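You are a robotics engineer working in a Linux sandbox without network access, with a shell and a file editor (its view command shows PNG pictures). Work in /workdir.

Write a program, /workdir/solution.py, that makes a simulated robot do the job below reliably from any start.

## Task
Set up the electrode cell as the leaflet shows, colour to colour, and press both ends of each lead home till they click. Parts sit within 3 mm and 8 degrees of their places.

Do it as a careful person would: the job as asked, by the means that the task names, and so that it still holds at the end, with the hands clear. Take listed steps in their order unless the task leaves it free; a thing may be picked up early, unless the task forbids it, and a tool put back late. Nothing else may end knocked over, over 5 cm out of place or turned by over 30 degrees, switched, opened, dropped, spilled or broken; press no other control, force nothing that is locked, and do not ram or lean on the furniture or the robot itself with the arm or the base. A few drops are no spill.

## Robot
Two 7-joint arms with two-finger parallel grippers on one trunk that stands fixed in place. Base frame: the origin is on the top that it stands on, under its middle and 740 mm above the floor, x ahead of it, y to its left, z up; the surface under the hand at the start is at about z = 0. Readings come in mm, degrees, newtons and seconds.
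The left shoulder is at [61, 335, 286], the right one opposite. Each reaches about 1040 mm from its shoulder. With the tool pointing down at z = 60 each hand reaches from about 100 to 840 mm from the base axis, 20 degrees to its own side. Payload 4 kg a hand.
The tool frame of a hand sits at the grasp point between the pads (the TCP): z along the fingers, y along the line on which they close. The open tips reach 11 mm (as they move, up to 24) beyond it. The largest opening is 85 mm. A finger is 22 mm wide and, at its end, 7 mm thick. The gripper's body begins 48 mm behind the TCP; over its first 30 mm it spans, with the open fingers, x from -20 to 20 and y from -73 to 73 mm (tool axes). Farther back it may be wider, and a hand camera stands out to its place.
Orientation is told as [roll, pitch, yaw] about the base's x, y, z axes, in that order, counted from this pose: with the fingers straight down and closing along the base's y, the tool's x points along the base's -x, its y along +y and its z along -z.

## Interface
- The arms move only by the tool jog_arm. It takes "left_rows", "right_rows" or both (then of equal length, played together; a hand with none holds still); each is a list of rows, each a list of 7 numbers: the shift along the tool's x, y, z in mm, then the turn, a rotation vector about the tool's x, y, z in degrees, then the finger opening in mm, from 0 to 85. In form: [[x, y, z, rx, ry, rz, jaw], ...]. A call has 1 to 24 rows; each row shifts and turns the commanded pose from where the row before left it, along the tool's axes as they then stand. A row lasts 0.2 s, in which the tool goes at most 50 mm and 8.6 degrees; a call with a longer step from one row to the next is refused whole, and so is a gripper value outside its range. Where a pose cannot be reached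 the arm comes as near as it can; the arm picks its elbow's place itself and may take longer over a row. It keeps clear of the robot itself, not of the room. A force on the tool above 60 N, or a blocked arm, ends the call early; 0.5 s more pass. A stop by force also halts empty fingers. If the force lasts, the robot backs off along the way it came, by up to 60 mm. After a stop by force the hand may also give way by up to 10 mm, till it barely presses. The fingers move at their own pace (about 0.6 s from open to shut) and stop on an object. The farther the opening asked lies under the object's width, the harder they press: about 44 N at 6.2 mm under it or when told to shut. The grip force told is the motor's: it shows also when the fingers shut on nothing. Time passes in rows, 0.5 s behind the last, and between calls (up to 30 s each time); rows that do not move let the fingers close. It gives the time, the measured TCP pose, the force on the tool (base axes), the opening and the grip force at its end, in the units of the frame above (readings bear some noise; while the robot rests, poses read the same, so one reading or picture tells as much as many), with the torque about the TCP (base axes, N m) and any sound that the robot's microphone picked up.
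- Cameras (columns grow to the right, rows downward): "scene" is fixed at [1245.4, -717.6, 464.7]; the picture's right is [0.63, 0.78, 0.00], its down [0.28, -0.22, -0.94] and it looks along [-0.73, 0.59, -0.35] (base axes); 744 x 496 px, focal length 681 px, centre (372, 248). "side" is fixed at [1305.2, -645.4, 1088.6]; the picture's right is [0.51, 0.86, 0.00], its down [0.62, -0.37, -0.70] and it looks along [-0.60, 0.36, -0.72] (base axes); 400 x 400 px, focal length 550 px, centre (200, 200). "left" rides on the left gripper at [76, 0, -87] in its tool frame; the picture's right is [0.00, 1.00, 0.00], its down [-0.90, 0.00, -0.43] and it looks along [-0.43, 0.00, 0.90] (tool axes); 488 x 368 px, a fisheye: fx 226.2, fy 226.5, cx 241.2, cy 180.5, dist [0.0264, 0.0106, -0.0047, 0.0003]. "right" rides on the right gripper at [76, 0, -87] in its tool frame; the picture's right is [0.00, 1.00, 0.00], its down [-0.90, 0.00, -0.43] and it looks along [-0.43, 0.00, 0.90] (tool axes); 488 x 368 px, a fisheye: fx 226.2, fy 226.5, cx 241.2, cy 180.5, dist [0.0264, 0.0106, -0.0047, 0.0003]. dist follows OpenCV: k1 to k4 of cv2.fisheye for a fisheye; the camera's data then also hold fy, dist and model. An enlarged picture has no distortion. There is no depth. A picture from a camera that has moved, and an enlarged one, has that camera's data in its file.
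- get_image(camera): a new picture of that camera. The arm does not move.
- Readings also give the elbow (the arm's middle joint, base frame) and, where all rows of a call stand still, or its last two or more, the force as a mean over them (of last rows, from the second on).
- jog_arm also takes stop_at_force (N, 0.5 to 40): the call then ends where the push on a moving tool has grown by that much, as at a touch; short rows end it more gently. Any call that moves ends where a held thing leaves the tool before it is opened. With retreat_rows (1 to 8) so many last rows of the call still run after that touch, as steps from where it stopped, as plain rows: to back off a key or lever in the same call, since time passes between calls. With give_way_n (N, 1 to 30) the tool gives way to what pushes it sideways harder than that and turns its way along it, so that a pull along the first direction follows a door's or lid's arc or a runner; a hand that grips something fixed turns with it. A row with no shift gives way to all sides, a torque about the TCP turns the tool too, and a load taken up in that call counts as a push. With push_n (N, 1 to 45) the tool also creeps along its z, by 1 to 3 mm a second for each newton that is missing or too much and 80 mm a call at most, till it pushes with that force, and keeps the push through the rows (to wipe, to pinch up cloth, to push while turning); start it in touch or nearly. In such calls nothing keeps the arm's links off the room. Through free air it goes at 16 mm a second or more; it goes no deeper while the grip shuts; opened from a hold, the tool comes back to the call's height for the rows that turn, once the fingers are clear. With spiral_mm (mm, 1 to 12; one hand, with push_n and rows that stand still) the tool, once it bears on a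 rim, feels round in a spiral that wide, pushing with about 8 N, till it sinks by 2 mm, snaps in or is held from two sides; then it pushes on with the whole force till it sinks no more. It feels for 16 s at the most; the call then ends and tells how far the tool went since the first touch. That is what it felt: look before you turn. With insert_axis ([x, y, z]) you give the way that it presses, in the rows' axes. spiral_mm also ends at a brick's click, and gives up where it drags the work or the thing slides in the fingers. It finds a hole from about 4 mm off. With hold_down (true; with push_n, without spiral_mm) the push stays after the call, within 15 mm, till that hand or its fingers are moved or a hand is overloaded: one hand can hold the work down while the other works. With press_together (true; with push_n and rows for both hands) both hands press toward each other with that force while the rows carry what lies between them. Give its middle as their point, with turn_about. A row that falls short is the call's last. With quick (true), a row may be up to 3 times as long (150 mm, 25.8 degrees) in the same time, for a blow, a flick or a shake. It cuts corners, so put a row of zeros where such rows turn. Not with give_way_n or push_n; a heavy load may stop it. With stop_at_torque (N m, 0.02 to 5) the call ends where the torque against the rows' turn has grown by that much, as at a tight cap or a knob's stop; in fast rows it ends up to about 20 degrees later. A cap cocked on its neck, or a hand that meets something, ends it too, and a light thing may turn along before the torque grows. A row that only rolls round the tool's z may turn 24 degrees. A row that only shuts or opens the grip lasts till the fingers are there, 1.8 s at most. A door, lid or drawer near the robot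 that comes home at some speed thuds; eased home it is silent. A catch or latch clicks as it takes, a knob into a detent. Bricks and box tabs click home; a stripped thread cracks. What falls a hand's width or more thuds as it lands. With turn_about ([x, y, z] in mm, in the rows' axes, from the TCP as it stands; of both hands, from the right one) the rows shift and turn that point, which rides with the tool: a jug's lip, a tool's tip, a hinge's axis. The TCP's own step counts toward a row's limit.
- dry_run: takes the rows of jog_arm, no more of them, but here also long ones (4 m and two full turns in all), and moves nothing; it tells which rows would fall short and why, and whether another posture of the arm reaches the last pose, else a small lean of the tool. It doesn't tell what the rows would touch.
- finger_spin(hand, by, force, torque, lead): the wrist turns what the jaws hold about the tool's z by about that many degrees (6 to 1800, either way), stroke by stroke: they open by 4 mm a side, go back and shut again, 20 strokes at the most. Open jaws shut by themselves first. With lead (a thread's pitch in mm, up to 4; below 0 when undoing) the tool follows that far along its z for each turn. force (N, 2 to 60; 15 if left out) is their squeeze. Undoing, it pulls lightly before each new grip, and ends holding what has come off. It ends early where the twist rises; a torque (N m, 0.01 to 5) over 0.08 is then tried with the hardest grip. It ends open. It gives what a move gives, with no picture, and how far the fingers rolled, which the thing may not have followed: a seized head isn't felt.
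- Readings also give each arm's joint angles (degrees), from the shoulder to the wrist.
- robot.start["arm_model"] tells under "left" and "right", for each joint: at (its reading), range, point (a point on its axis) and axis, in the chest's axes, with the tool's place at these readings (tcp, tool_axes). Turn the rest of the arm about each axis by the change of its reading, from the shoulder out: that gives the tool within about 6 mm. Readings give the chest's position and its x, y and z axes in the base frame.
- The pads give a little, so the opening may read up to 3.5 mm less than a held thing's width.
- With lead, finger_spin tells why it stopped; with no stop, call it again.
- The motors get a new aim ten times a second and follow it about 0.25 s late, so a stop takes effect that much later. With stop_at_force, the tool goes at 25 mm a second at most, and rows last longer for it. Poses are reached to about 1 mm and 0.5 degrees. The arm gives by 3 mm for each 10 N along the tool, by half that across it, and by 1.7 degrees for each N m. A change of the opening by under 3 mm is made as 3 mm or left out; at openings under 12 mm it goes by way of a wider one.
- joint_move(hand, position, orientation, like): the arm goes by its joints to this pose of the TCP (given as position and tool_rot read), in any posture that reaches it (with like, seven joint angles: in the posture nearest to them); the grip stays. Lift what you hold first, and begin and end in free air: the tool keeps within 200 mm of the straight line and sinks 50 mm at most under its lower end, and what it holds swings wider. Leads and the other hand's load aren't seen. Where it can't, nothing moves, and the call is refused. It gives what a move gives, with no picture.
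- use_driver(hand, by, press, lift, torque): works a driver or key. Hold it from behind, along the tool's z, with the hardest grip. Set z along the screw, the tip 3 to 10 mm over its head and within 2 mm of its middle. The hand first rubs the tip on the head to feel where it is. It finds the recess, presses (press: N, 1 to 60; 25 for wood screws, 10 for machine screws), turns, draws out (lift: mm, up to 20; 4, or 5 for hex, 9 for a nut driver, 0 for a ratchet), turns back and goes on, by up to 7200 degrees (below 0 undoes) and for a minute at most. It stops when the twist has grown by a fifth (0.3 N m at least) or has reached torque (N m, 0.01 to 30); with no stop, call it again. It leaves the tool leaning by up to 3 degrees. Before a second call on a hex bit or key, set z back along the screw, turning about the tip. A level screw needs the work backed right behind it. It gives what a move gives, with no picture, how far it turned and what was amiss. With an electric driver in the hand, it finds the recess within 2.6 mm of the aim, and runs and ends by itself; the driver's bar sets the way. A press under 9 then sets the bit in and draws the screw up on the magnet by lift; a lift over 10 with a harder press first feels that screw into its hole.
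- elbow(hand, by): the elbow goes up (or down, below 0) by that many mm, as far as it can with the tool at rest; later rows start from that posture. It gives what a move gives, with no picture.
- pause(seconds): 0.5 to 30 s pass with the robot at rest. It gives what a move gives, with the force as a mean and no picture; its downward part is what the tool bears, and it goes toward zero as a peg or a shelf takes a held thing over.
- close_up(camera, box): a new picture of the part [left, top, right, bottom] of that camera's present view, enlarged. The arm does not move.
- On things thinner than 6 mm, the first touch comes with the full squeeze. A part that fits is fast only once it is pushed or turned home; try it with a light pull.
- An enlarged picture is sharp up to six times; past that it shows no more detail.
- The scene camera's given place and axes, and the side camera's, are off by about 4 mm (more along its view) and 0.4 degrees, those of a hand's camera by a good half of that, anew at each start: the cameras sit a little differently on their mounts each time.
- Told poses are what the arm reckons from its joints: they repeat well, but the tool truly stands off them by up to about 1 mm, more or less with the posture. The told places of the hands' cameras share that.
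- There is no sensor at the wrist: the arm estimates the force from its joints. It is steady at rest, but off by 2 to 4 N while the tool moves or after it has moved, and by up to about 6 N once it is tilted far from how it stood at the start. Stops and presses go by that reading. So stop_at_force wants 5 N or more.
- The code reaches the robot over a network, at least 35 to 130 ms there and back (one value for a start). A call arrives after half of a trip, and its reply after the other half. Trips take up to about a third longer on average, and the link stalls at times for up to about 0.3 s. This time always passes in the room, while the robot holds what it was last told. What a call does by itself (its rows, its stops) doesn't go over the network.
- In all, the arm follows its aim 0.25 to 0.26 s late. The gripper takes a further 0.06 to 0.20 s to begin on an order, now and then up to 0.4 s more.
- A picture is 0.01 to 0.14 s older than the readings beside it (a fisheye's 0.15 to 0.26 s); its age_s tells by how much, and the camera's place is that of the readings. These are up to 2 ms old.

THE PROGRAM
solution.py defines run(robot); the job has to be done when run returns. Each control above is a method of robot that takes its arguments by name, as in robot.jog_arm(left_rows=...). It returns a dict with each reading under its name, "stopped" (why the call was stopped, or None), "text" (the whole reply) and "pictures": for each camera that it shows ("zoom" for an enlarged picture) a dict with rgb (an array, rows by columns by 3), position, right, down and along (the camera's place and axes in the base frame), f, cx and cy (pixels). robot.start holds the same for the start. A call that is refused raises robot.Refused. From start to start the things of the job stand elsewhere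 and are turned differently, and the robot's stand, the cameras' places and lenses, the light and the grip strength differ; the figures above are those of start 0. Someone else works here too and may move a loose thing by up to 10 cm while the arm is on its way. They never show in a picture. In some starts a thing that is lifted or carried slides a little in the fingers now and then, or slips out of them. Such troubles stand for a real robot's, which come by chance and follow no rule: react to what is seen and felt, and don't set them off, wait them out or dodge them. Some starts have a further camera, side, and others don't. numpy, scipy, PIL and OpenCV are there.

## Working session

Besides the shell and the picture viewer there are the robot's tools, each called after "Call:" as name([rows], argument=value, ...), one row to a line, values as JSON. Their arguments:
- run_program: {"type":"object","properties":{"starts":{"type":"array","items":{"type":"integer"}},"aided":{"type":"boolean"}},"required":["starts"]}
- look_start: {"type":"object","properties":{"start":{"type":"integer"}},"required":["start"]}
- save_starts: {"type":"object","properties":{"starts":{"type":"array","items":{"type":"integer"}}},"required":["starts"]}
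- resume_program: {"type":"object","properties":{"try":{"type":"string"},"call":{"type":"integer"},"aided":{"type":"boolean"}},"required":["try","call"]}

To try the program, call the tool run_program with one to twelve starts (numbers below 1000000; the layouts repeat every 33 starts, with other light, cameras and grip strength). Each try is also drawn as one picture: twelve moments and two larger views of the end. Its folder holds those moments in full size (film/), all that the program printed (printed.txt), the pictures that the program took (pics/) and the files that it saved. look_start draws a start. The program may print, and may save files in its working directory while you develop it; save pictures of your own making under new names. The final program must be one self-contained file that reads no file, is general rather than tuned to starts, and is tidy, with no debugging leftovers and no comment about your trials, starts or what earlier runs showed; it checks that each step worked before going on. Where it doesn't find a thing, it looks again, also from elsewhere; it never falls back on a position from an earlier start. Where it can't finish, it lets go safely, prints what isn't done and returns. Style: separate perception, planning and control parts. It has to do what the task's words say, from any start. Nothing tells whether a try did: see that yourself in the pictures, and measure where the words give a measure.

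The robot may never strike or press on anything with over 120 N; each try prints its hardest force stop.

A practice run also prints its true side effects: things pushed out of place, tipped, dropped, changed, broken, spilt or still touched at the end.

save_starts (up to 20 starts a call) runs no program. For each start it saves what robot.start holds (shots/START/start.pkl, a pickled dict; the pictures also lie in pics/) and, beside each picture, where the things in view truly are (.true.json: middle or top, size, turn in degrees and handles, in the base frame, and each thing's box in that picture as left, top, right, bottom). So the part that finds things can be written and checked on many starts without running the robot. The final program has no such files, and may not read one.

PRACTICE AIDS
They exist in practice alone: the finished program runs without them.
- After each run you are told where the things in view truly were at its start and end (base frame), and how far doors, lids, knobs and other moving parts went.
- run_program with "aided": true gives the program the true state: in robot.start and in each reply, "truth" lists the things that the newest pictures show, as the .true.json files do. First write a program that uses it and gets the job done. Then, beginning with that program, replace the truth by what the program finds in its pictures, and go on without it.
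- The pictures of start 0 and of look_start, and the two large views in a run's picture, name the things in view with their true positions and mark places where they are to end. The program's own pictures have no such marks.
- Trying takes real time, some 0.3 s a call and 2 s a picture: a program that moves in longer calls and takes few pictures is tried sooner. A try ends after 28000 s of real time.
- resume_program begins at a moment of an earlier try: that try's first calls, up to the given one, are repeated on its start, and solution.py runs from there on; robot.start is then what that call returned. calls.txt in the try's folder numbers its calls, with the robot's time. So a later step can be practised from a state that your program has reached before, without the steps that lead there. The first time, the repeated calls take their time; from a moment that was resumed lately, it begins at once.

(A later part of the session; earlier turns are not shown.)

```bash
cd /workdir && cat src/h_worker.py src/i_job.py
```

```text
class Helper:
    """The other hand. It waits out of the way, looks from the side at a connector that is being put on,
    frees a kinked cable, and holds the potentiostat while a plug is pushed in."""

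    def __init__(self, hand, working_hand, scene):
        self.hand, self.working_hand, self.scene = hand, working_hand, scene

    def world(self, without=(), closely=False):
        world = self.scene.obstacles(without, other_arm=False)
        world.solids += self.working_hand.solids(closely)
        return world

    def travel(self, stations, posture):
        try:
            return self.hand.travel(self.world(), stations, posture, self.scene.cruise())
        finally:
            self.scene.other_arm = self.hand.solids()

    def park(self):
        hand, world = self.hand, self.world()
        tools = pose([300, -270 * self.scene.open_side, 500], DOWN @ turn(Z, np.arange(0, 360, 30.0)))
        postures, cost = hand.arm.best_postures(tools[:, None], world)
        cost += squeeze(world.room(tools, hand_spheres(85)) - 20) + abs(postures - hand.joints).max(-1)
        any(self.travel([tools[i]], postures[i]) for i in cheapest(cost)[:4])

    def look(self, target, **wishes):
        """A picture of a place at the working hand's fingertips, if there is a way to see it."""
        hand = self.hand
        for distance in (270, 350):
            for tool, posture in plan_view(hand.arm, self.world(), hand.joints, target, distance, (40, 55, 30), spare=70, **wishes):
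                if self.travel([tool], posture):
                    return hand.picture(target, 45)
        return None

    def unthread(self, connector):
        """Pinch the cable below the connector that the working hand holds up, and tug it out of the bore."""
        hand, way = self.hand, -axis(connector, 2)
        hand.grip(STRADDLE)
        for tool, posture in plan_pinch(hand.arm, self.world(closely=True), connector):
            if self.travel([backed(tool, HOVER), tool], posture):
                if hand.feel(tool, 5):
                    hand.grip(0)
                    hand.press(shifted(tool, 7.5 * way), way, hand.force, 6, 1)
                    hand.grip(STRADDLE)
                hand.go(backed(tool, HOVER), 15)
                break
        self.park()

    @contextmanager
    def holding(self, advance):
        """Bear down on the potentiostat, clear of the working hand as that goes on by the advance."""
        hand, scene = self.hand, self.scene
        try:
            hand.grip(0)
            room = self.world(["potentiostat"])
            room.solids += placed(pose(advance), self.working_hand.solids())
            places = carry(scene.poses["potentiostat"], block([30, 70, 110], [15, 40], [84]))
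            for tool, posture in plan_touch(hand.arm, room, places):
                if self.travel([backed(tool, 30), tool], posture):
                    if not hand.feel(backed(tool, -6), 2.5):
                        hand.hold_down(25)
                    break
            yield
        finally:
            hand.go(backed(hand.aim, 40), 15)
            self.park()


class Worker:
    """Takes parts and puts them where they belong."""

    def __init__(self, hand, helper, scene, observer):
        self.hand, self.helper, self.scene, self.observer = hand, helper, scene, observer
        self.held = None                # the part's pose in the tool frame
        self.source = None              # the tool pose and the posture at which it was taken
        self.width = 0.0                # and the opening then

    def travel(self, stations, posture, world=None, cruise=None):
        if not self.hand.travel(world or self.scene.obstacles(), stations, posture, self.scene.cruise() if cruise is None else cruise):
            raise Trouble("the hand finds no way")

    @contextmanager
    def gripping(self, tool, gape):
        """Come the last of the way to a pose with open fingers; should the grip go wrong, open and back out."""
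        hand = self.hand
        try:
            hand.feel(hand.line_up(tool, axis(tool, 2), (36, 20)))
            if gap(hand.pose, tool)[0] > 2.5:
                raise Trouble("something is under the fingers")
            yield
        except Trouble:
            self.scene.misses.append(tool)
            if hand.jaw < gape:
                hand.feel(tool)
                hand.grip(gape)
            hand.go(backed(tool, HOVER), 10)
            raise

    def lift(self, height):
        """Go straight up, unless what is held is caught on something."""
        top = shifted(self.hand.aim, height * Z)
        if not any(self.hand.feel(top, 5, 12) for _ in range(2)):
            raise Trouble("the load is caught")

    def take(self, name, plan):
        """Grip a part and lift it clear."""
        hand, scene, how = self.hand, self.scene, HANDLING[sort_of(name)]
        expected = scene.poses[name]
        tool = expected @ plan.grasp
        hand.grip(plan.gape)
        self.travel([backed(tool, HOVER), tool], plan.pick_posture)
        if not self.observer.refine(name):
            scene.misses.append(tool)
            raise Trouble(f"the {name} isn't where it was")
        tool = shifted(tool, (origin(scene.poses[name]) - origin(expected)) * [1, 1, 0])
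        with self.gripping(tool, plan.gape):
            hand.grip(how.hold)
            if not how.width - 3.5 < hand.opening < how.width + 1.5 + plan.gape - how.gape:
                raise Trouble(f"the fingers don't hold the {name}")
            held, self.width = centred(name, invert(hand.pose) @ scene.poses[name]), min(hand.opening, how.width)
            self.lift(how.lift + 10)
        self.held, self.source, hand.load = held, (tool, plan.pick_posture), load_spheres(name, held)
        del scene.poses[name]
        scene.unrack(name)
        self.check_grip(name)

    def holds(self, name):
        """Whether the part is in the fingers; if it has slipped out, it is taken to lie below them."""
        how = HANDLING[sort_of(name)]
        if self.held is not None and self.hand.opening < (how.width + how.hold) / 2 - 0.5:
            self.scene.lose(name, origin(self.hand.pose @ self.held))
            self.held = self.hand.load = None
        return self.held is not None

    def check_grip(self, name):
        if not self.holds(name):
            raise Trouble(f"the {name} has slipped out")
        if name != "magnet" and self.hand.opening < self.width - 2:
            raise Trouble(f"the {name} has slid to the edge of the pads")

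    def let_go(self, name, opening, then=None):
        """Open, perhaps close again above what has dropped, and back out. Then open so that nothing stays in the fingers."""
        hand = self.hand
        self.scene.poses[name] = hand.pose @ self.held
        hand.grip(opening)
        self.held = hand.load = None
        if then:
            hand.rest()
            hand.grip(then)
        hand.go(backed(hand.aim, 20), 7)
        hand.go(backed(hand.aim, 30))
        if sort_of(name) in TAILS:
            hand.grip(45)

    def put_down(self, name, tool, posture):
        """Carry the held part to a free spot, where the tool has this pose, and leave it there."""
        hand, lift = self.hand, HANDLING[sort_of(name)].lift
        self.travel([shifted(tool, (lift + 10) * Z), tool], posture, self.scene.tethered(name))
        if not self.holds(name):
            raise Trouble(f"the {name} has slipped out")
        with suppress(Trouble):                           # a part that has swung in the fingers touches early
            hand.feel(shifted(hand.line_up(tool, -Z, (lift + 4, lift)), -1.5 * Z), 2)
        hand.ease(-Z)
        self.let_go(name, hand.opening + 12)

    def put_back(self, name):
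        """Leave the part where it was taken from; if there is no way there, below the hand."""
        with suppress(Trouble):
            if self.holds(name):
                self.put_down(name, *self.source)
        if self.holds(name):
            self.hand.feel(shifted(self.hand.aim, (self.source[0][2, 3] - self.hand.aim[2, 3]) * Z), 5)
            self.let_go(name, self.hand.opening + 12)

    def fetch(self, name, plan, whole=False):
        """Move a part to a free spot; if it is the end of a lead, perhaps with the whole of that."""
        self.take(name, plan)
        if whole:
            self.lay_out(name, plan)
        self.put_down(name, plan.goal @ invert(self.held), plan.place_posture)

    def hoist(self, name, plan):
        """Lift an end of a lead by its cable, and lay it out elsewhere."""
        hand, scene = self.hand, self.scene
        hand.grip(CORD_GAPE)
        self.travel([backed(plan.tool, HOVER), plan.tool], plan.pick_posture)
        with self.gripping(plan.tool, CORD_GAPE):
            hand.grip(0)
            self.lift(50)
            if hand.opening < 0.8:
                raise Trouble("the fingers don't hold the cable")
        try:
            world, height = scene.tethered(name, plan.hang - 2 * KINDS[name].size, [name]), max(plan.hang + 60, 190)
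            hand.feel(hand.arm.raised(hand.aim, height), 5, 12)
            hand.load = np.array([[*(hand.aim[2, :3] * -depth + 20 * Z), 15] for depth in np.arange(15, plan.hang - 15, 20)])
            self.travel([hand.arm.raised(plan.touchdown, height), plan.touchdown, plan.release], plan.place_posture, world, 0)
            hand.rest(1.5)
            hand.feel(plan.touchdown, 5, 10)
            hand.feel(plan.release, 5, 10)
        finally:
            scene.lose(name, origin(hand.pose) + origin(plan.touchdown - plan.release) * 0.7)
            hand.load = None
            hand.grip(30)
            hand.go(backed(hand.aim, 50), 15)

    def lay_out(self, name, plan):
        """Lift a lead clear by the end that is held, and let its other end down in the open, slowly so that it
        doesn't swing. Otherwise that end would be dragged against the potentiostat."""
        hand, scene, other = self.hand, self.scene, other_end(name)
        for stops, posture in plan_layout(hand.arm, scene, name, self.held, plan):
            if hand.travel(scene.obstacles(), stops, posture, scene.cruise()):
                for stop, tool in enumerate(stops[1:]):
                    self.check_grip(name)
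                    if stop == 2 and name in scene.threaded:
                        self.helper.unthread(hand.pose @ self.held)
                    hand.go(tool, 14)
                    scene.poses[other] = pose(carry(tool @ self.held, DROOP[sort_of(name)]) * [1, 1, 0]) @ KINDS[other].rests[0].attitude
                    scene.lifted.add(colour_of(name))
                return self.check_grip(name)

    def present(self, name, plan):
        """Carry the held part to just before its seat. Gives the tool pose at which it is in there, and the way in."""
        scene, observer, how = self.scene, self.observer, HANDLING[sort_of(name)]
        for _ in range(3):
            tool, way = plan.goal @ invert(self.held), -axis(plan.goal, 2)
            self.travel([shifted(tool, -(how.entry + STANDOFF) * way), tool], plan.place_posture, scene.tethered(name))
            self.check_grip(name)
            seat, before = scene.seat(name), self.held
            self.held = observer.sight(name, before, self.helper) if sort_of(name) in TAILS else observer.in_hand(name, before)
            self.hand.load = load_spheres(name, self.held)
            if np.less(gap(before, self.held), (6, 6)).all():
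                return shifted(plan.goal, origin(scene.seat(name) - seat)) @ invert(self.held), way
            plan = self.replan(name)
        raise Trouble(f"the {name} keeps moving in the fingers")

    def replan(self, name):
        """A way into its seat for a part as it is held now."""
        plan = plan_seat(self.hand.arm, self.scene, name, invert(self.held), self.hand.joints)
        if plan.cost == np.inf:
            raise Trouble(f"the {name} has moved in the fingers")
        return plan

    def steadied(self, name, advance):
        return self.helper.holding(advance) if sort_of(name) == "plug" else nullcontext()

    def insert(self, name, plan):
        """Carry the held part to its seat, put it in and let go. Tells whether it clicked."""
        hand, how = self.hand, HANDLING[sort_of(name)]
        tool, way = self.present(name, plan)
        start, clicks = hand.aim, hand.link.clicks
        with self.steadied(name, origin(tool - start)):
            try:
                (self.mate if sort_of(name) in TAILS else self.push_in)(name, tool, way)
            except Trouble:
                self.scene.misses.append(tool)
                hand.go(start, 5)
                raise
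            self.let_go(name, how.leave, 12 if name == "magnet" else None)
        return hand.link.clicks > clicks

    def push_in(self, name, tool, way):
        """Take the tool along the way to the pose at which the held part is in its seat."""
        hand, how = self.hand, HANDLING[sort_of(name)]
        home = hand.line_up(tool, way, (how.entry + 9, how.entry + 3))
        if name == "magnet":
            hand.feel(home, 2)
        else:
            hand.feel(shifted(home, 4 * way), 2)
            if origin(tool - hand.pose) @ way > 2:
                hand.seek(way)
            hand.ease(way)
        if origin(tool - hand.pose) @ way > 2.5:
            raise Trouble(f"the {name} doesn't go in")

    def mate(self, name, tool, way):
        """Find the seat of the held end by light touches round where it is expected, and a last firm one, and push it in."""
        hand, how = self.hand, HANDLING[sort_of(name)]
        inside = 0.8 * how.entry + 0.3
        for touch, force in [*enumerate([6] * (4 if name in CONNECTORS else 8)), (0, 22)]:
            goal = shifted(tool, frame(way, X + Z) @ heading(137.5 * touch) * 1.15 * np.sqrt(touch))
            hand.go(shifted(goal, -(how.entry + 13) * way), 5)
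            hand.go(shifted(hand.line_up(goal, way, (how.entry + 8, how.entry + 3)), -(how.entry + 1.5) * way))
            idle = hand.force
            hand.press(shifted(goal, -(inside - 1) * way), way, idle, force, 1.5)
            self.check_grip(name)
            if origin(goal - hand.pose) @ way < inside:
                hand.press(shifted(goal, 4 * way), way, idle, 30)
                hand.rest()
                return hand.ease(way)
            hand.go(shifted(hand.aim, -10 * way), 5)
        raise Trouble(f"the {name} doesn't go in")

    def press_home(self, name):
        """Press on an end that is in its seat; tells whether it clicked, or is as far in as it goes."""
        hand, way, clicks = self.hand, -axis(self.scene.seat(name), 2), self.hand.link.clicks
        gape, hold = (18, 7) if sort_of(name) == "plug" else (0, 0)
        hand.grip(gape)
        for tool, posture in plan_press(hand.arm, self.scene, name):
            start = shifted(tool, -max(12, self.scene.standout(name) + 8) * way)
            if hand.travel(self.scene.obstacles(), [backed(start, HOVER), start], posture, self.scene.cruise()):
                with self.steadied(name, origin(tool - hand.pose)):
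                    with self.gripping(start, gape):
                        hand.grip(hold)
                    firm = hand.press(shifted(tool, 7 * way), way, hand.force, 32)
                    hand.rest()
                    hand.go(shifted(hand.pose, -4 * way), 5)
                    hand.grip(gape)
                    hand.go(backed(hand.aim, HOVER), 10)
                return firm or hand.link.clicks > clicks
        return False

    def drag(self, opening, start, end, posture):
        """Touch the magnet's top with a fingertip, and drag it along. One that leans is touched early."""
        hand = self.hand
        hand.grip(opening)
        self.travel([backed(start, HOVER), start], posture)
        aim, idle = hand.line_up(start, axis(start, 2), (52, 46)), hand.force
        hand.feel(backed(aim, -3), 2)
        if -3 < hand.pose[2, 3] - start[2, 3] < 14:
            hand.press(shifted(start, -3 * Z), -Z, idle, 5, 1)
            for _ in range(4):
                rest = origin(end - hand.pose) * [1, 1, 0]
                if norm(rest) > 0.5:
                    hand.go(shifted(hand.aim, rest), 2)
        hand.go(backed(hand.aim, 8), 4)
        hand.go(backed(hand.aim, HOVER), 15)


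# ======================================================================================
# The job
# ======================================================================================

class Job:
    ATTEMPTS = 8

    def __init__(self, robot):
        link = Link(robot)
        open_side = np.sign(robot.start["pictures"]["scene"]["position"][1])
        self.hand, other_hand = (Hand(link, name) for name in ("left", "right")[::int(open_side)])
        self.scene = Scene(open_side)
        self.observer = Observer(self.hand, self.scene)
        self.helper = Helper(other_hand, self.hand, self.scene)
        self.worker = Worker(self.hand, self.helper, self.scene, self.observer)

    def prepare(self):
        """Take the other arm out of the way and get to know the table."""
        scene, observer = self.scene, self.observer
        for hand in (self.helper.hand, self.hand):
            hand.go(hand.arm.raised(hand.aim, 380))
        self.helper.park()
        self.helper.hand.cast = self.hand.link.colour_cast(self.helper.hand.name)
        tiles = observer.survey()
        scene.note("leaflet", find_leaflet(tiles, scene.open_side)[0])
        observer.sketch(["potentiostat", "holder", "lid", "glass", "magnet", *PLUGS, *CONNECTORS], tiles)
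        observer.locate("potentiostat")
        observer.calibrate()
        observer.locate("potentiostat")
        observer.align_scene_camera()
        observer.locate("holder")

    def rearrange(self, name, direct, toll):
        """Move a part to a handier spot, if that saves more than the toll on the direct cost; tells whether it was moved."""
        scene, arm = self.scene, self.hand.arm
        if direct <= 5 + toll:
            return False
        poses, onward = handy_poses(arm, scene, name)
        fetch = plan_fetch(arm, scene, name, poses, onward)
        least, ideal = min(direct, fetch.cost + toll), max(onward.min(initial=20), 4) + toll
        if sort_of(name) in TAILS and least > ideal + 4:
            hoist = plan_hoist(arm, scene, name, self.observer.inspect_cord(name))
            if hoist.cost + ideal < least:
                self.worker.hoist(name, hoist)
                return True
        if least < direct:
            self.worker.fetch(name, fetch)
        return least < direct

    def shake_out(self, name):
        """Lift a lead whole by this end and lay it out afresh."""
        scene, arm = self.scene, self.hand.arm
        self.observer.locate(name)
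        plan = plan_fetch(arm, scene, name, *handy_poses(arm, scene, name))
        if plan.cost == np.inf:
            raise Trouble(f"the hand can't get at the {name}")
        self.worker.fetch(name, plan, whole=True)

    def unwedge(self):
        """A connector that lies on a fold of its cable springs away at a touch, unless its lead is held."""
        for _ in range(4):
            for name in CONNECTORS:
                with suppress(Trouble):
                    self.observer.locate(name)
            if not self.scene.wedged:
                return
            plug_name = other_end(min(self.scene.wedged))
            try:
                self.shake_out(plug_name)
            except Trouble:
                self.worker.put_back(plug_name)

    def pick(self, name):
        """Take a part so that it can be put in; one that lies awkwardly is first moved."""
        scene, arm, plan = self.scene, self.hand.arm, Plan()
        for toll in (2, 4, 6, np.inf):
            if name == "glass":
                self.observer.locate_glass()
            elif name not in [f"{colour} electrode" for colour in scene.racked]:
                self.observer.locate(name)
            if name == "magnet" and not is_upright(scene.poses[name]):
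                self.worker.drag(*plan_topple(arm, scene))
                continue
            plan = Plan() if name in scene.doubtful and toll < np.inf else plan_install(arm, scene, name)
            if not self.rearrange(name, plan.cost, toll):
                break
            plan = Plan()
        if plan.cost == np.inf:
            raise Trouble(f"the hand can't get at the {name}")
        self.worker.take(name, plan)
        return plan

    def put_in(self, name, plan):
        """Put the held part in, at the third go if need be, each time in another way; tells whether it clicked."""
        try:
            for _ in range(2):
                with suppress(Trouble):
                    return self.worker.insert(name, plan)
                self.worker.check_grip(name)
                plan = self.worker.replan(name)
            return self.worker.insert(name, plan)
        finally:
            if name in CONNECTORS:
                self.helper.park()

    def centre_magnet(self):
        scene = self.scene
        for _ in range(10):
            if is_upright(scene.poses["magnet"]) and gap(scene.poses["magnet"], scene.seat("magnet"))[0] < 1.9:
                return
            self.worker.drag(*plan_nudge(self.hand.arm, scene))
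            if not self.observer.check("magnet"):
                break
        raise Trouble("the magnet doesn't get to the middle of the glass")

    def attempt(self, name, again):
        """One try at bringing a part to its seat. After a failed one, things may be elsewhere: even in their seats."""
        scene, observer, sort, clicked = self.scene, self.observer, sort_of(name), False
        if sort == "plug":
            observer.find_sockets()
        elif again and name == "glass":
            observer.locate("potentiostat")
        elif again and sort == "electrode" and scene.racked:
            observer.locate("holder")
        if not (again and observer.check(name)):
            plan = self.pick(name)
            if sort == "connector" and other_end(name) not in scene.seated:
                self.worker.lay_out(name, plan)
            clicked = self.put_in(name, plan)
            if not observer.check(name):
                raise Trouble(f"the {name} isn't in its seat")
        if sort in TAILS and (not clicked or scene.is_proud(name)):
            if not (self.worker.press_home(name) and observer.check(name)):
                raise Trouble(f"the {name} doesn't click")
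        if name == "magnet":
            self.centre_magnet()
        scene.seated.add(name)
        scene.misses.clear()

    def install(self, names, urgency=lambda name: 0, failures=0):
        """Bring parts to their seats, the most urgent first, trying again after each trouble."""
        failures = dict.fromkeys(names, failures)
        while failures:
            name = min(failures, key=lambda one: (failures[one] // 2, -urgency(one)))
            try:
                self.attempt(name, failures[name] > 0)
                del failures[name]
            except Trouble:
                self.worker.put_back(name)
                failures[name] += 1
                if failures[name] == self.ATTEMPTS:
                    raise

    def plug_urgency(self, name):
        """First come plugs that lie where the other cables will hang; else these lie best if the nearest to the cell is first."""
        x, y, _ = origin(invert(self.scene.poses["potentiostat"]) @ self.scene.poses.get(name, pose()))
        return 1000 + y if x > -150 and y > -160 and name in self.scene.poses else -SOCKETS[colour_of(name)]

    def do(self):
        scene = self.scene
        self.prepare()
        for name in SEATS:
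            if sort_of(name) not in TAILS:
                self.install([name])
        self.unwedge()
        self.install(CONNECTORS)
        self.observer.sketch(PLUGS, self.observer.survey())
        self.install(PLUGS, self.plug_urgency)
        for name in CONNECTORS + PLUGS:
            if not self.observer.check(name) or scene.is_proud(name):
                scene.seated.remove(name)
                self.install([name], failures=1)

    def undone(self):
        scene = self.scene
        return [name for name in SEATS if name not in scene.seated or sort_of(name) in TAILS and scene.is_proud(name)]

    def withdraw(self):
        """Take both hands well clear."""
        with suppress(Trouble):
            self.observer.stand_over(np.array([350, 200 * self.scene.open_side, 0.0]), 520, (90, 75, 60), spare=340)


def run(robot):
    job = Job(robot)
    try:
        job.do()
    except Trouble as trouble:
        print(f"Given up, as {trouble}.")
    job.withdraw()
    if job.undone():
        print("Not done:", ", ".join(job.undone()))
```

```bash
cd /workdir && cat src/f_hand.py src/g_observer.py
```

```text
# ======================================================================================
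# Control
# ======================================================================================

class Link:
    """The robot, with its newest reply and readings, and a count of the clicks that it heard."""

    def __init__(self, robot):
        self.robot, self.reply, self.readings, self.clicks = robot, robot.start, dict(robot.start), 0

    def call(self, control, **arguments):
        try:
            self.reply = getattr(self.robot, control)(**arguments)
        except self.robot.Refused as refusal:
            raise Trouble(f"{control} was refused: {refusal}") from None
        self.readings.update(self.reply)
        self.clicks += bool(re.search(r"heard:.*(snap|click)", self.reply["text"]))
        return self.reply

    def colour_cast(self, camera):
        return colour_cast(self.call("get_image", camera=camera)["pictures"][camera]["rgb"])

    def close_up(self, camera, place, radius):
        """An enlarged picture of a ball round a place, which is given in the camera's frame."""
        lens = self.robot.start["pictures"][camera]
        half, size = lens["f"] * np.arctan(radius / norm(place)), np.array(lens["rgb"].shape[1::-1])
        spot = np.clip(project(place, *optics(lens)), min(half, 60), size - min(half, 60))
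        corners = np.r_[np.maximum(spot - half, 0), np.minimum(spot + half, size)]
        return self.call("close_up", camera=camera, box=[int(round(c)) for c in corners])["pictures"]["zoom"]


class SceneCamera:
    """The fixed camera, which sees from the side what a hand's camera sees from above."""

    def __init__(self, link):
        self.link, self.told = link, camera_pose(link.robot.start["pictures"]["scene"])
        self.correction, self.cast = np.eye(4), link.colour_cast("scene")

    def picture(self, target, radius):
        picture = self.link.close_up("scene", carry(invert(self.correction @ self.told), target), radius)
        return View(picture, self.correction, self.cast)


class Hand:
    """One arm with its gripper and camera."""

    def __init__(self, link, name):
        start = link.robot.start
        self.link, self.name = link, name
        self.arm = Arm(start["arm_model"][name], pose(start["chest position"], np.array(start["chest axes"]).T))
        self.correction = np.eye(4)     # from the camera's told place to its true one
        self.cast = np.ones(3)
        self.aim = self.pose            # the commanded pose
        self.jaw = min(self.opening, 85.0)
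        self.load = None                # spheres round what is held

    def reading(self, what):
        return self.link.readings[f"{self.name}_{what}"]

    @property
    def pose(self):
        R = Rotation.from_euler("xyz", self.reading("tool_rot"), degrees=True).as_matrix()
        return pose(self.reading("position"), R @ DOWN)

    @property
    def joints(self):
        return np.radians(self.reading("joint angles"))

    @property
    def opening(self):
        return self.reading("opening")

    @property
    def force(self):
        return np.array(self.reading("force"))

    def spheres(self):
        return hand_spheres(self.opening, self.load)

    def solids(self, closely=False):
        """This arm as an obstacle for the other."""
        tool, points, _ = self.arm.forward(self.joints)
        limbs = [post(a - 50 * unit(b - a), b + 50 * unit(b - a), 60) for a, b in (points[[1, 3]], points[[3, 5]])]
        fingers = [box([-22, 22], [-76, 76], [-110, -20]), *finger_solids(self.opening)] if closely else [
            box([-22, 22], [-76, 76], [-110, 25])]
        return limbs + placed(tool, [post(-360 * Z, -100 * Z, 60), box([-62, 106], [-28, 28], [-140, -75]), *fingers])

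    def jog(self, rows, **options):
        rows = [[float(v) for v in row] + [float(self.jaw)] for row in rows]
        return self.link.call("jog_arm", **{f"{self.name}_rows": rows}, **options)

    def follow(self, path, **options):
        """Go through these poses; tells whether the arm got to the last one."""
        for first in range(0, len(path), 24):
            poses = np.array([self.aim, *path[first:first + 24]])
            steps = invert(poses[:-1]) @ poses[1:]
            reply = self.jog(np.c_[origin(steps), rotvec(steps[:, :3, :3])], **options)
            if reply["stopped"] or "out of reach" in reply["text"]:
                self.aim = self.pose
                if "on the row's line" in reply["text"]:
                    line = np.concatenate([straight(a, b, 0.2) for a, b in zip(poses, poses[1:])])
                    nearest, way = line[norm(origin(line - self.pose)).argmin()], unit(origin(poses[-1] - poses[0]))
                    self.aim = shifted(nearest, way * (origin(self.pose - nearest) @ way))
                return False
            self.aim = poses[-1]
        return True

    def go(self, goal, step=45.0, **options):
        return self.follow(straight(self.aim, goal, step), **options)

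    def feel(self, goal, step=2.5, force=6.0):
        """Go slowly till the tool touches something; tells whether it got there untouched."""
        return self.go(goal, step, stop_at_force=force)

    def line_up(self, goal, way, distances):
        """Come along a line to these distances before a goal. The arm lags behind its aim, steadily
        while it keeps its way: gives the aim that takes the tool to the goal."""
        aim = goal
        for distance in distances:
            if not self.feel(shifted(aim, -distance * way), 5):
                raise Trouble("something is in the hand's way")
            aim = self.aim @ invert(self.pose) @ goal
        return aim

    def seek(self, way):
        """Feel round, pressing lightly, for the hole whose rim the load bears on."""
        self.jog(np.zeros((2, 6)), push_n=8, spiral_mm=4, insert_axis=(way @ self.pose[:3, :3]).tolist())
        self.aim = self.pose

    def press(self, goal, way, idle, limit, step=2.0):
        """Push on step by step till it clicks, or the force has grown from the idle one by the limit,
        or the tool is at the goal. Tells whether the limit was reached."""
        clicks = self.link.clicks
        for _ in range(40):
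            push = (idle - self.force) @ way
            if self.link.clicks > clicks or push > limit or origin(self.pose - goal) @ way > 0:
                break
            sideways = self.force - idle + way * push
            self.go(shifted(self.aim, step * way + unit(sideways) * np.clip(norm(sideways) / 8 - 0.4, 0, 0.8)))
        return push > limit

    def hold_down(self, force):
        self.jog(np.zeros((2, 6)), push_n=force, hold_down=True)
        self.aim = self.pose

    def ease(self, way):
        """Take back the part of the aim that only presses along this way."""
        self.go(shifted(self.aim, way * min(origin(self.pose - self.aim) @ way, 0)))

    def rest(self, seconds=0.5):
        self.link.call("pause", seconds=seconds)

    def grip(self, jaw):
        self.jaw = float(np.clip(jaw, 0, 85))
        self.jog([np.zeros(6)])

    def joint_move(self, goal, posture):
        angles = Rotation.from_matrix(goal[:3, :3] @ DOWN).as_euler("xyz", degrees=True)
        reply = self.link.call("joint_move", hand=self.name, position=origin(goal).tolist(),
                               orientation=angles.tolist(), like=np.degrees(posture).tolist())
        arrived = not reply["stopped"] and max(gap(self.pose, goal)) < 6
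        self.aim = goal if arrived else self.pose
        return arrived

    def travel(self, world, stations, posture, cruise=0.0):
        """Go clear of everything to the first of the stations; tells whether there was a way."""
        if max(gap(self.aim, self.pose)) > 2.5:
            self.aim = self.pose
        for _ in range(3):
            start = self.aim
            for legs in plan_route(self.arm, world, self.spheres(), start, self.joints, stations, posture, cruise):
                try:
                    if all(self.follow(T) if like is None else self.joint_move(T, like) for T, like in legs):
                        return True
                except Trouble:
                    pass
                if self.link.reply["stopped"]:
                    raise Trouble("the arm was stopped on its way")
                if gap(start, self.aim)[0] > 0:
                    break
            else:
                if not self.get_free(world):
                    break
        return False

    def get_free(self, world):
        """Leave a tight place, or a strained posture; tells whether the hand went anywhere."""
        if world.room(self.aim, self.spheres()) < 12:
            return self.feel(shifted(self.aim, 60 * Z), 5, 10)
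        escape = plan_escape(self.arm, world, self.spheres(), self.joints)
        with suppress(Trouble):
            return escape is not None and self.joint_move(*escape)
        return False

    def view(self, picture):
        return View(picture, self.pose @ self.correction @ invert(self.pose), self.cast)

    def picture(self, target, radius):
        """An enlarged picture of a ball round the target."""
        self.rest()
        return self.view(self.link.close_up(self.name, carry(invert(self.pose @ CAMERA), target), radius))


FINE = (3.0, 2.2, 1.6, 1.2, 1.0)        # how far from an outline its edge is sought, in each round of a close fit
IN_PADS = (1.5, 0.5, 0.7, 0.4, 2, 1)    # how far a part may be from where it was gripped


class Sighting:
    """Pictures of a held end of a lead and its seat, each moved so that it shows the seat where that is believed to be."""

    def __init__(self, scene, name, part, fingers):
        sort, host = sort_of(name), SEATS[name][0]
        self.host_model = [RINGS[colour_of(name)]] if sort == "plug" else KINDS[host].model
        self.host_pose, self.target = scene.poses[host], carry(scene.seat(name), (HANDLING[sort].mouth + 14) * Z)
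        self.marks = carry(part, KINDS[name].model[0][0]), carry(self.host_pose, self.host_model[0][0])
        self.screen, self.body = fingers + scene.solids(scene.seated - {host}), placed(part, KINDS[name].solids)
        self.views = []

    def add(self, view):
        """Use a view if it shows both; tells how far it was moved."""
        view.screen = self.screen + self.body
        found, share = fit(self.host_model, [view], self.host_pose, (3, 3, 3, 0.01, 0.01, 0.01), (7.0, 5.0, 4.0, *FINE), count=80)
        view.screen = self.screen
        if share < 0.4 or view.shows(self.marks[0]).mean() < 0.3:
            return np.zeros(3)
        view.move(origin(self.host_pose - found))
        self.views.append(view)
        return origin(self.host_pose - found)

    def likeness(self, ways):
        """How nearly the least like of the views runs along each of these ways."""
        return np.min([abs(ways @ unit(view.eye - self.target)) for view in self.views] or [np.zeros(len(ways))], 0)

    def is_crossed(self):
        return bool(self.views) and self.likeness(unit([view.eye - self.target for view in self.views])).min() < 0.8

    def dislike(self, ways):
        """How little a further view from each of these ways would add."""
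        eyes = self.target + 270 * ways[:, None]
        return 6 * self.likeness(ways) ** 2 + 8 * sum(Obstacles(self.screen).hides(m + 0 * eyes, eyes).mean(1) for m in self.marks)


class Observer:
    """Takes a hand's camera where it is needed, and keeps the scene up to date."""

    TILES = ((520, 140), (180, 140), (860, 140), (700, -110))       # ahead, and toward the open side

    def __init__(self, hand, scene):
        self.hand, self.scene, self.scene_camera = hand, scene, SceneCamera(hand.link)
        self.calibrated, self.end_views = False, []

    def stand_over(self, target, distance, steepness, **wishes):
        hand, world = self.hand, self.scene.obstacles()
        for scale in (1.0, 1.35, 1.8):
            for tool, posture in plan_view(hand.arm, world, hand.joints, target, distance * scale, steepness, **wishes):
                if hand.travel(world, [tool], posture, self.scene.cruise()):
                    return
        raise Trouble("there is no place to look from")

    def look(self, target, radius, distance=200.0, steepness=(75, 90, 60, 45), **wishes):
        self.stand_over(target, distance, steepness, **wishes)
        return self.hand.picture(target, radius)

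    def survey(self, steepness=(90, 75, 60)):
        """Pictures of the whole table."""
        views = []
        for x, y in self.TILES:
            target = np.array([x, y * self.scene.open_side, 0.0])
            with suppress(Trouble):
                self.stand_over(target, 520, steepness, spare=340)
                if not self.scene.poses and not views:
                    self.hand.cast = self.hand.link.colour_cast(self.hand.name)
                views.append(self.hand.picture(target, 290))
        return views

    def calibrate(self):
        """Learn the camera's true place by rolling the hand over the ring."""
        hand, world, series = self.hand, self.scene.obstacles(), []
        ring = self.scene.poses["potentiostat"] @ pose(RING + 11 * Z)
        hand.grip(30)
        for height in (250, 95):
            tools = pose(origin(ring) + height * Z, DOWN @ turn(Z, np.arange(0, 360, 15)))
            postures, cost = hand.arm.best_postures(tools[:, None], world)
            cost += 3 * abs(postures[:, 6])
            for i in cheapest(cost)[:3]:
                if hand.travel(world, [tools[i]], postures[i]):
                    series.append([sighting for roll in (-110, 0, 110) for sighting in self.spot_ring(ring, tools[i] @ spin(Z, roll))])
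                    break
        if max(map(len, series), default=0) < 2:
            raise Trouble("the ring doesn't show from above")
        hand.correction, self.calibrated = calibrate(series, ring[2, 3]), True

    def spot_ring(self, ring, tool):
        """The hand's pose and the place at which its camera sees the top of the ring from there, if it does."""
        model = [(corners - RING - 11 * Z, look) for corners, look in KINDS["potentiostat"].model[:2]]
        self.hand.go(tool)
        views, spread, steps = [self.hand.picture(origin(ring), 55)], (5, 5, 5, 0.3, 0.3, 0.01), np.arange(-14, 15, 7)
        T, share = fit(model, views, best_fit(model, views, ring @ pose(block(steps, steps, [0])), spread, 7)[0], spread, FINE)
        return [(self.hand.pose, origin(T))] if share > 0.45 else []

    def align_scene_camera(self):
        """Move the scene camera so that it sees the potentiostat where the hand's camera does."""
        camera, T = self.scene_camera, self.scene.poses["potentiostat"]
        view = camera.picture(carry(T, [70, -30, 60]), 110)
        guesses = T @ pose(block([-8, 0, 8], [0], [-8, 0, 8]))
        found, share = best_fit(FRONT, [view], guesses, (6, 6, 6, 0.01, 0.01, 0.01), 10)
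        if share > 0.25:
            camera.correction = pose(origin(T - found)) @ camera.correction

    def sketch(self, names, views, area=TABLE):
        """Note roughly where these things are."""
        for name in names:
            self.scene.poses.pop(name, None)
        for name in names:
            for T in self.candidates(name, views, area)[:1]:
                self.scene.note(name, T)

    def candidates(self, name, views, area=TABLE):
        """Where the views may show a thing, best first, but not where another is known to be."""
        rivals = [middle(other, T) for other, T in self.scene.poses.items()
                  if other != name and name != "holder"
                  and (other in self.scene.seated or "electrode" in other or other in ("potentiostat", "lid"))]
        found = [T for T, share in self.scene.search(name, views, area)
                 if share > 0.6 * KINDS[name].enough and all(norm(middle(name, T) - rival) > 14 for rival in rivals)]
        plugs = [self.scene.poses[other] for other in PLUGS if other in self.scene.poses and name in CONNECTORS]
        return sorted(found, key=lambda T: any(gap(T, other)[0] < 18 for other in plugs))     # a plug passes for a connector

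    def inspect(self, name, T, sides=1):
        """Look closely where a thing may be, from so many sides if it doesn't show. If it is there,
        measure its pose from two sides and note it."""
        kind, seen = self.scene.kinds[name], []
        distance, spare = max(200.0, 2.6 * kind.size), min(kind.size + 5, 60)
        for _ in range(sides + 1):
            target = middle(name, T)
            views = [self.look(target, kind.size + 25, distance, avoid=seen, spare=spare)]
            found, share = max([fit(kind.model, views, T, self.freedom(name, T), (5.0, 4.0, *FINE)),
                                *self.scene.search(name, views, around(target, kind.size + 30), 3)], key=lambda one: one[1])
            if share > 0.8 * kind.enough:
                T = found
                if norm(middle(name, T) - target) < 20:
                    break
            else:
                seen.append(views[0].eye - target)
                if len(seen) == sides:
                    return False
        views.append(self.look(middle(name, T), kind.size + 20, distance, (65, 80, 50), avoid=[views[0].eye - target], spare=spare))
        T = fit(kind.model, views, T, self.freedom(name, T), (5.0, 4.0, *FINE))[0]
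        play = ((1, 1, 0.3, 0.2, 0.2, 0.5), FINE[1:]) if self.calibrated else ((6, 6, 3, 0.5, 0.5, 1), (12, 10, 8, 6, 5, 4, *FINE))
        share = np.mean([fit(kind.model, [view], T, *play)[1] for view in views])
        if share > kind.enough:
            self.scene.note(name, T)
        return share > kind.enough

    def look_round(self, place, count):
        """Wide views of a place from so many sides, as far as the hand gets there."""
        views, bulky = [], self.scene.solids(["potentiostat", "holder", "leaflet", "glass", "lid"])
        for steepness in ((75, 90, 60, 45), (60, 75, 45), (60, 75, 45))[-count:]:
            with suppress(Trouble):
                views.append(self.look(place, 110, 250, steepness, avoid=[view.eye - place for view in views], spare=30))
                views[-1].screen = bulky + placed(self.hand.pose, [FINGERS])
        return views

    def inspect_end(self, name, place):
        """Look round a place and note the cables there; and the end of a lead, if it is there."""
        scene = self.scene
        for _ in range(2):
            self.end_views = self.look_round(place, 3)
            if len(self.end_views) < 2:
                return False
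            scene.cables = {colour: coloured_places(colour, self.end_views) for colour in LEADS}
            if name not in scene.find_ends(colour_of(name), self.end_views):
                return False
            place, aimed_at = origin(scene.poses[name]), place
            if norm(place - aimed_at) < 45:
                break
        return True

    def inspect_cord(self, name):
        """Follow the cable from the end that was inspected last."""
        farther_on = self.scene.cord(name, self.end_views).places[20]
        return self.scene.cord(name, self.end_views + self.look_round(farther_on, 2))

    @staticmethod
    def freedom(name, T):
        """How far a rough pose may be off: what stands keeps its height and stays upright."""
        return (3, 3, 3, 8, 8, 8) if abs(T[2, 2]) < 0.99 else (3, 3, 0.7, 0.2, 0.2, 4)

    def clues(self, name):
        """Where a thing may be, and from how many sides to look there: where it was last seen, then
        round there, then all over the table."""
        scene = self.scene
        if name in scene.poses:
            last = scene.poses[name]
            yield last, 1
            scene.lose(name, origin(last))
        if name in scene.hints:
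            place = scene.hints.pop(name)
            nearby = self.look(place, 190, 380, (90, 75, 60), spare=150)
            yield from zip(self.candidates(name, [nearby], around(place, 220)), (2, 1, 1))
            if sort_of(name) in TAILS:
                yield pose(place), 1
        for steepness in ((90, 75, 60), (60, 75, 45)):
            yield from zip(self.candidates(name, self.survey(steepness)), (3, 2, 1, 1))

    def locate(self, name):
        tried = []
        for T, sides in self.clues(name):
            with suppress(Trouble):
                if sort_of(name) not in TAILS:
                    if self.inspect(name, T, sides):
                        return
                elif sum(norm(origin(T) - place) < 30 for place in tried) < (1 if sides < 3 else 2):
                    tried.append(origin(T))
                    if self.inspect_end(name, origin(T)):
                        return
        raise Trouble(f"the {name} isn't found")

    def locate_glass(self):
        """The glass looks quite different if it has fallen over; its ends then differ only by the thickness of its floor."""
        scene, kinds, hints = self.scene, [KINDS["glass"], FALLEN_GLASS], dict(self.scene.hints)
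        for kind in kinds if is_upright(scene.poses.get("glass", pose())) else kinds[::-1]:
            scene.kinds["glass"], scene.hints = kind, dict(hints)
            with suppress(Trouble):
                self.locate("glass")
                break
        else:
            raise Trouble("the glass isn't found")
        T = scene.poses["glass"]
        if kind is FALLEN_GLASS:
            views = [self.look(carry(T, end * Z) + 30 * Z, 40, 170, (90, 75, 60), dislike=lambda ways: 30 * abs(ways @ axis(T, 2)))
                     for end in (0, 60)]
            fits = [fit(kind.model, views, guess, (3, 3, 1, 2, 2, 2), (4.0, *FINE)) for guess in (T, T @ pose(60 * Z, turn(X, 180)))]
            scene.note("glass", max(fits, key=lambda found: found[1])[0])

    def refine(self, name, target=None, radius=None):
        """Correct a thing's pose by a picture from where the hand is; tells whether it shows there."""
        kind, T = self.scene.kinds[name], self.scene.poses[name]
        view = self.hand.picture(middle(name, T) if target is None else target, radius or kind.size + 10)
        spread = (1.5, 1.5, 0.3, 0.3, 0.3, 2)
        T, share = fit(kind.model, [view], T, spread, FINE)
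        if share > 0.6 * kind.enough:
            self.scene.note(name, T)
        return share > 0.6 * kind.enough

    def find_sockets(self):
        """Correct the potentiostat's pose by a look at its front."""
        T, seen = self.scene.poses["potentiostat"], []
        target = carry(T, [SOCKETS["red"], -60, 48])
        for _ in range(3):
            view = self.look(target, 95, 250, (45, 60), avoid=seen, spare=60,
                             dislike=lambda ways: (angle(ways, Z - 1.5 * axis(T, 1)) / 25) ** 2)
            guesses = T @ pose(block([0], [-5, 5, 15], [0]))
            found, share = best_fit(FRONT, [view], guesses, (5, 5, 0.3, 0.05, 0.05, 3), 8)
            if share > 0.35:
                return self.scene.note("potentiostat", found)
            seen.append(view.eye - target)
        self.locate("potentiostat")

    def look_into_glass(self):
        """Note where the glass in the ring is, and the magnet in it; tells which of them are there."""
        scene, seat = self.scene, self.scene.seat("glass")
        view = self.look(origin(seat), 48, 200, (90, 80), spare=80)
        glass, share = fit(GLASS_FLOOR, [view], seat, (1, 1, 1, 0.1, 0.1, 0.01), FINE)
        if share < 0.3 or gap(glass, seat)[0] > 4:
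            return []
        scene.note("glass", pose(origin(glass) * [1, 1, 0] + seat[2, 3] * Z, seat[:3, :3]))
        places = scene.seat("magnet") @ pose(block([-10, 0, 10], [-10, 0, 10], [0]))
        flat, on_rim = (rest.attitude for rest in KINDS["magnet"].rests)
        on_rim = (places[:, None] @ spin(Z, np.arange(0, 180, 45)) @ on_rim).reshape(-1, 4, 4)
        magnet, share = max((best_fit(MAGNET_IN_GLASS, [view], guesses, (5, 5, 0.1, 0.01, 0.01, 20), 7)
                             for guesses in (places @ flat, on_rim)), key=lambda found: found[1])
        if share < 0.42:
            return ["glass"]
        scene.note("magnet", magnet)
        return ["glass", "magnet"]

    def side_views(self, target):
        """A picture of a place on the cell from the side, moved so that it shows the lid where that is; none if it doesn't show."""
        view, lid = self.scene_camera.picture(target - 30 * Z, 65), self.scene.poses["lid"]
        found, share = fit(KINDS["lid"].model, [view], lid, (3, 3, 3, 0.01, 0.01, 0.01), (5.0, 4.0, *FINE))
        view.move(origin(lid - found))
        return [view] if share > 0.25 else []

    def check(self, name):
        """Look, from several sides if need be, whether a part is in its seat, and note its pose if so."""
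        if name in ("glass", "magnet"):
            return name in self.look_into_glass()
        kind, seat, sort, seen = KINDS[name], self.scene.seat(name), sort_of(name), []
        if sort == "connector" and name in self.scene.poses and is_upright(self.scene.poses[name]):
            seat = pose(origin(seat), frame(axis(seat, 2), axis(self.scene.poses[name], 0)))
        target, model = middle(name, seat), kind.model[:2] if sort == "plug" else kind.model
        spread, leeway = ((3, 3, 2, 3, 3, 0.01), 8) if sort == "connector" else ((1.5, 1.5, 1.5, 2, 2, 2), 3.5)
        guesses = seat @ pose(block([0], [0], {"plug": [0, 4, 8], "connector": [0, 6, 12, 18]}.get(sort, [0])))     # an end may stand proud
        for _ in range(3):
            view = self.look(target, kind.size + 15, 200, (60, 75, 45), avoid=seen, spare=min(kind.size, 40))
            views = [view, *self.side_views(target)] if sort == "connector" else [view]
            T, share = max((fit(model, views, guess, spread, (5.0, 4.0, *FINE), seat[:3, :3]) for guess in guesses),
                           key=lambda found: found[1])
            if share > 0.75 * kind.enough and gap(T, guesses)[0].min() < leeway and gap(T, seat)[1] < 8:
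                self.scene.note(name, T)
                return True
            seen.append(view.eye - target)
        return False

    def in_hand(self, name, held):
        """How a part lies in the tool frame, as it is seen between the fingers."""
        kind, tool = KINDS[name], self.hand.pose
        view = self.hand.picture(middle(name, tool @ held), kind.size + 15)
        if sort_of(name) == "electrode":
            self.refine("lid", origin(self.scene.seat(name)) - 14 * Z, 45)
        return invert(tool) @ fit(kind.model, [view], tool @ held, IN_PADS, FINE, tool[:3, :3])[0]

    def sight(self, name, held, helper):
        """How the end of a lead lies in the tool frame, going by where pictures from several sides show it against
        its seat. The cable may have swung it in the fingers."""
        hand, model, tool, seen = self.hand, KINDS[name].model, self.hand.pose, []
        part = tool @ held
        sighting = Sighting(self.scene, name, part, placed(tool, finger_solids(hand.opening)))
        own_view, views = hand.picture(sighting.target, 45), sighting.views
        moved = sighting.add(own_view)
        sighting.add(self.scene_camera.picture(sighting.target, 45))
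        while name in CONNECTORS and not sighting.is_crossed() and len(seen) < 3:
            view = helper.look(sighting.target, avoid=seen, dislike=sighting.dislike)
            if view is None:
                break
            seen.append(view.eye - sighting.target)
            sighting.add(view)
        if not sighting.is_crossed() and own_view not in views:
            views.append(own_view)
        if not sighting.is_crossed():
            return invert(tool) @ fit(model, views, shifted(part, moved), IN_PADS, FINE, tool[:3, :3])[0]
        near, share = fit(model, views, part, (2.5, 2, 2.5, 1, 6, 1), (4.0, *FINE), tool[:3, :3])
        x, z, swing = grid([-4, 4], [-4, 4], [-36, -18, 0, 18, 36])
        pads = tool @ pose((tip_reach(hand.opening) - 5) * Z)
        guesses = pads @ pose(np.c_[x, 0 * x, z], turn(Y, swing)) @ invert(pads) @ part
        swung, swung_share = best_fit(model, views, guesses, (3, 2, 3, 1, 10, 1), 4, tool[:3, :3])
        return invert(tool) @ (swung if swung_share > 1.4 * share + 0.08 else near)
```

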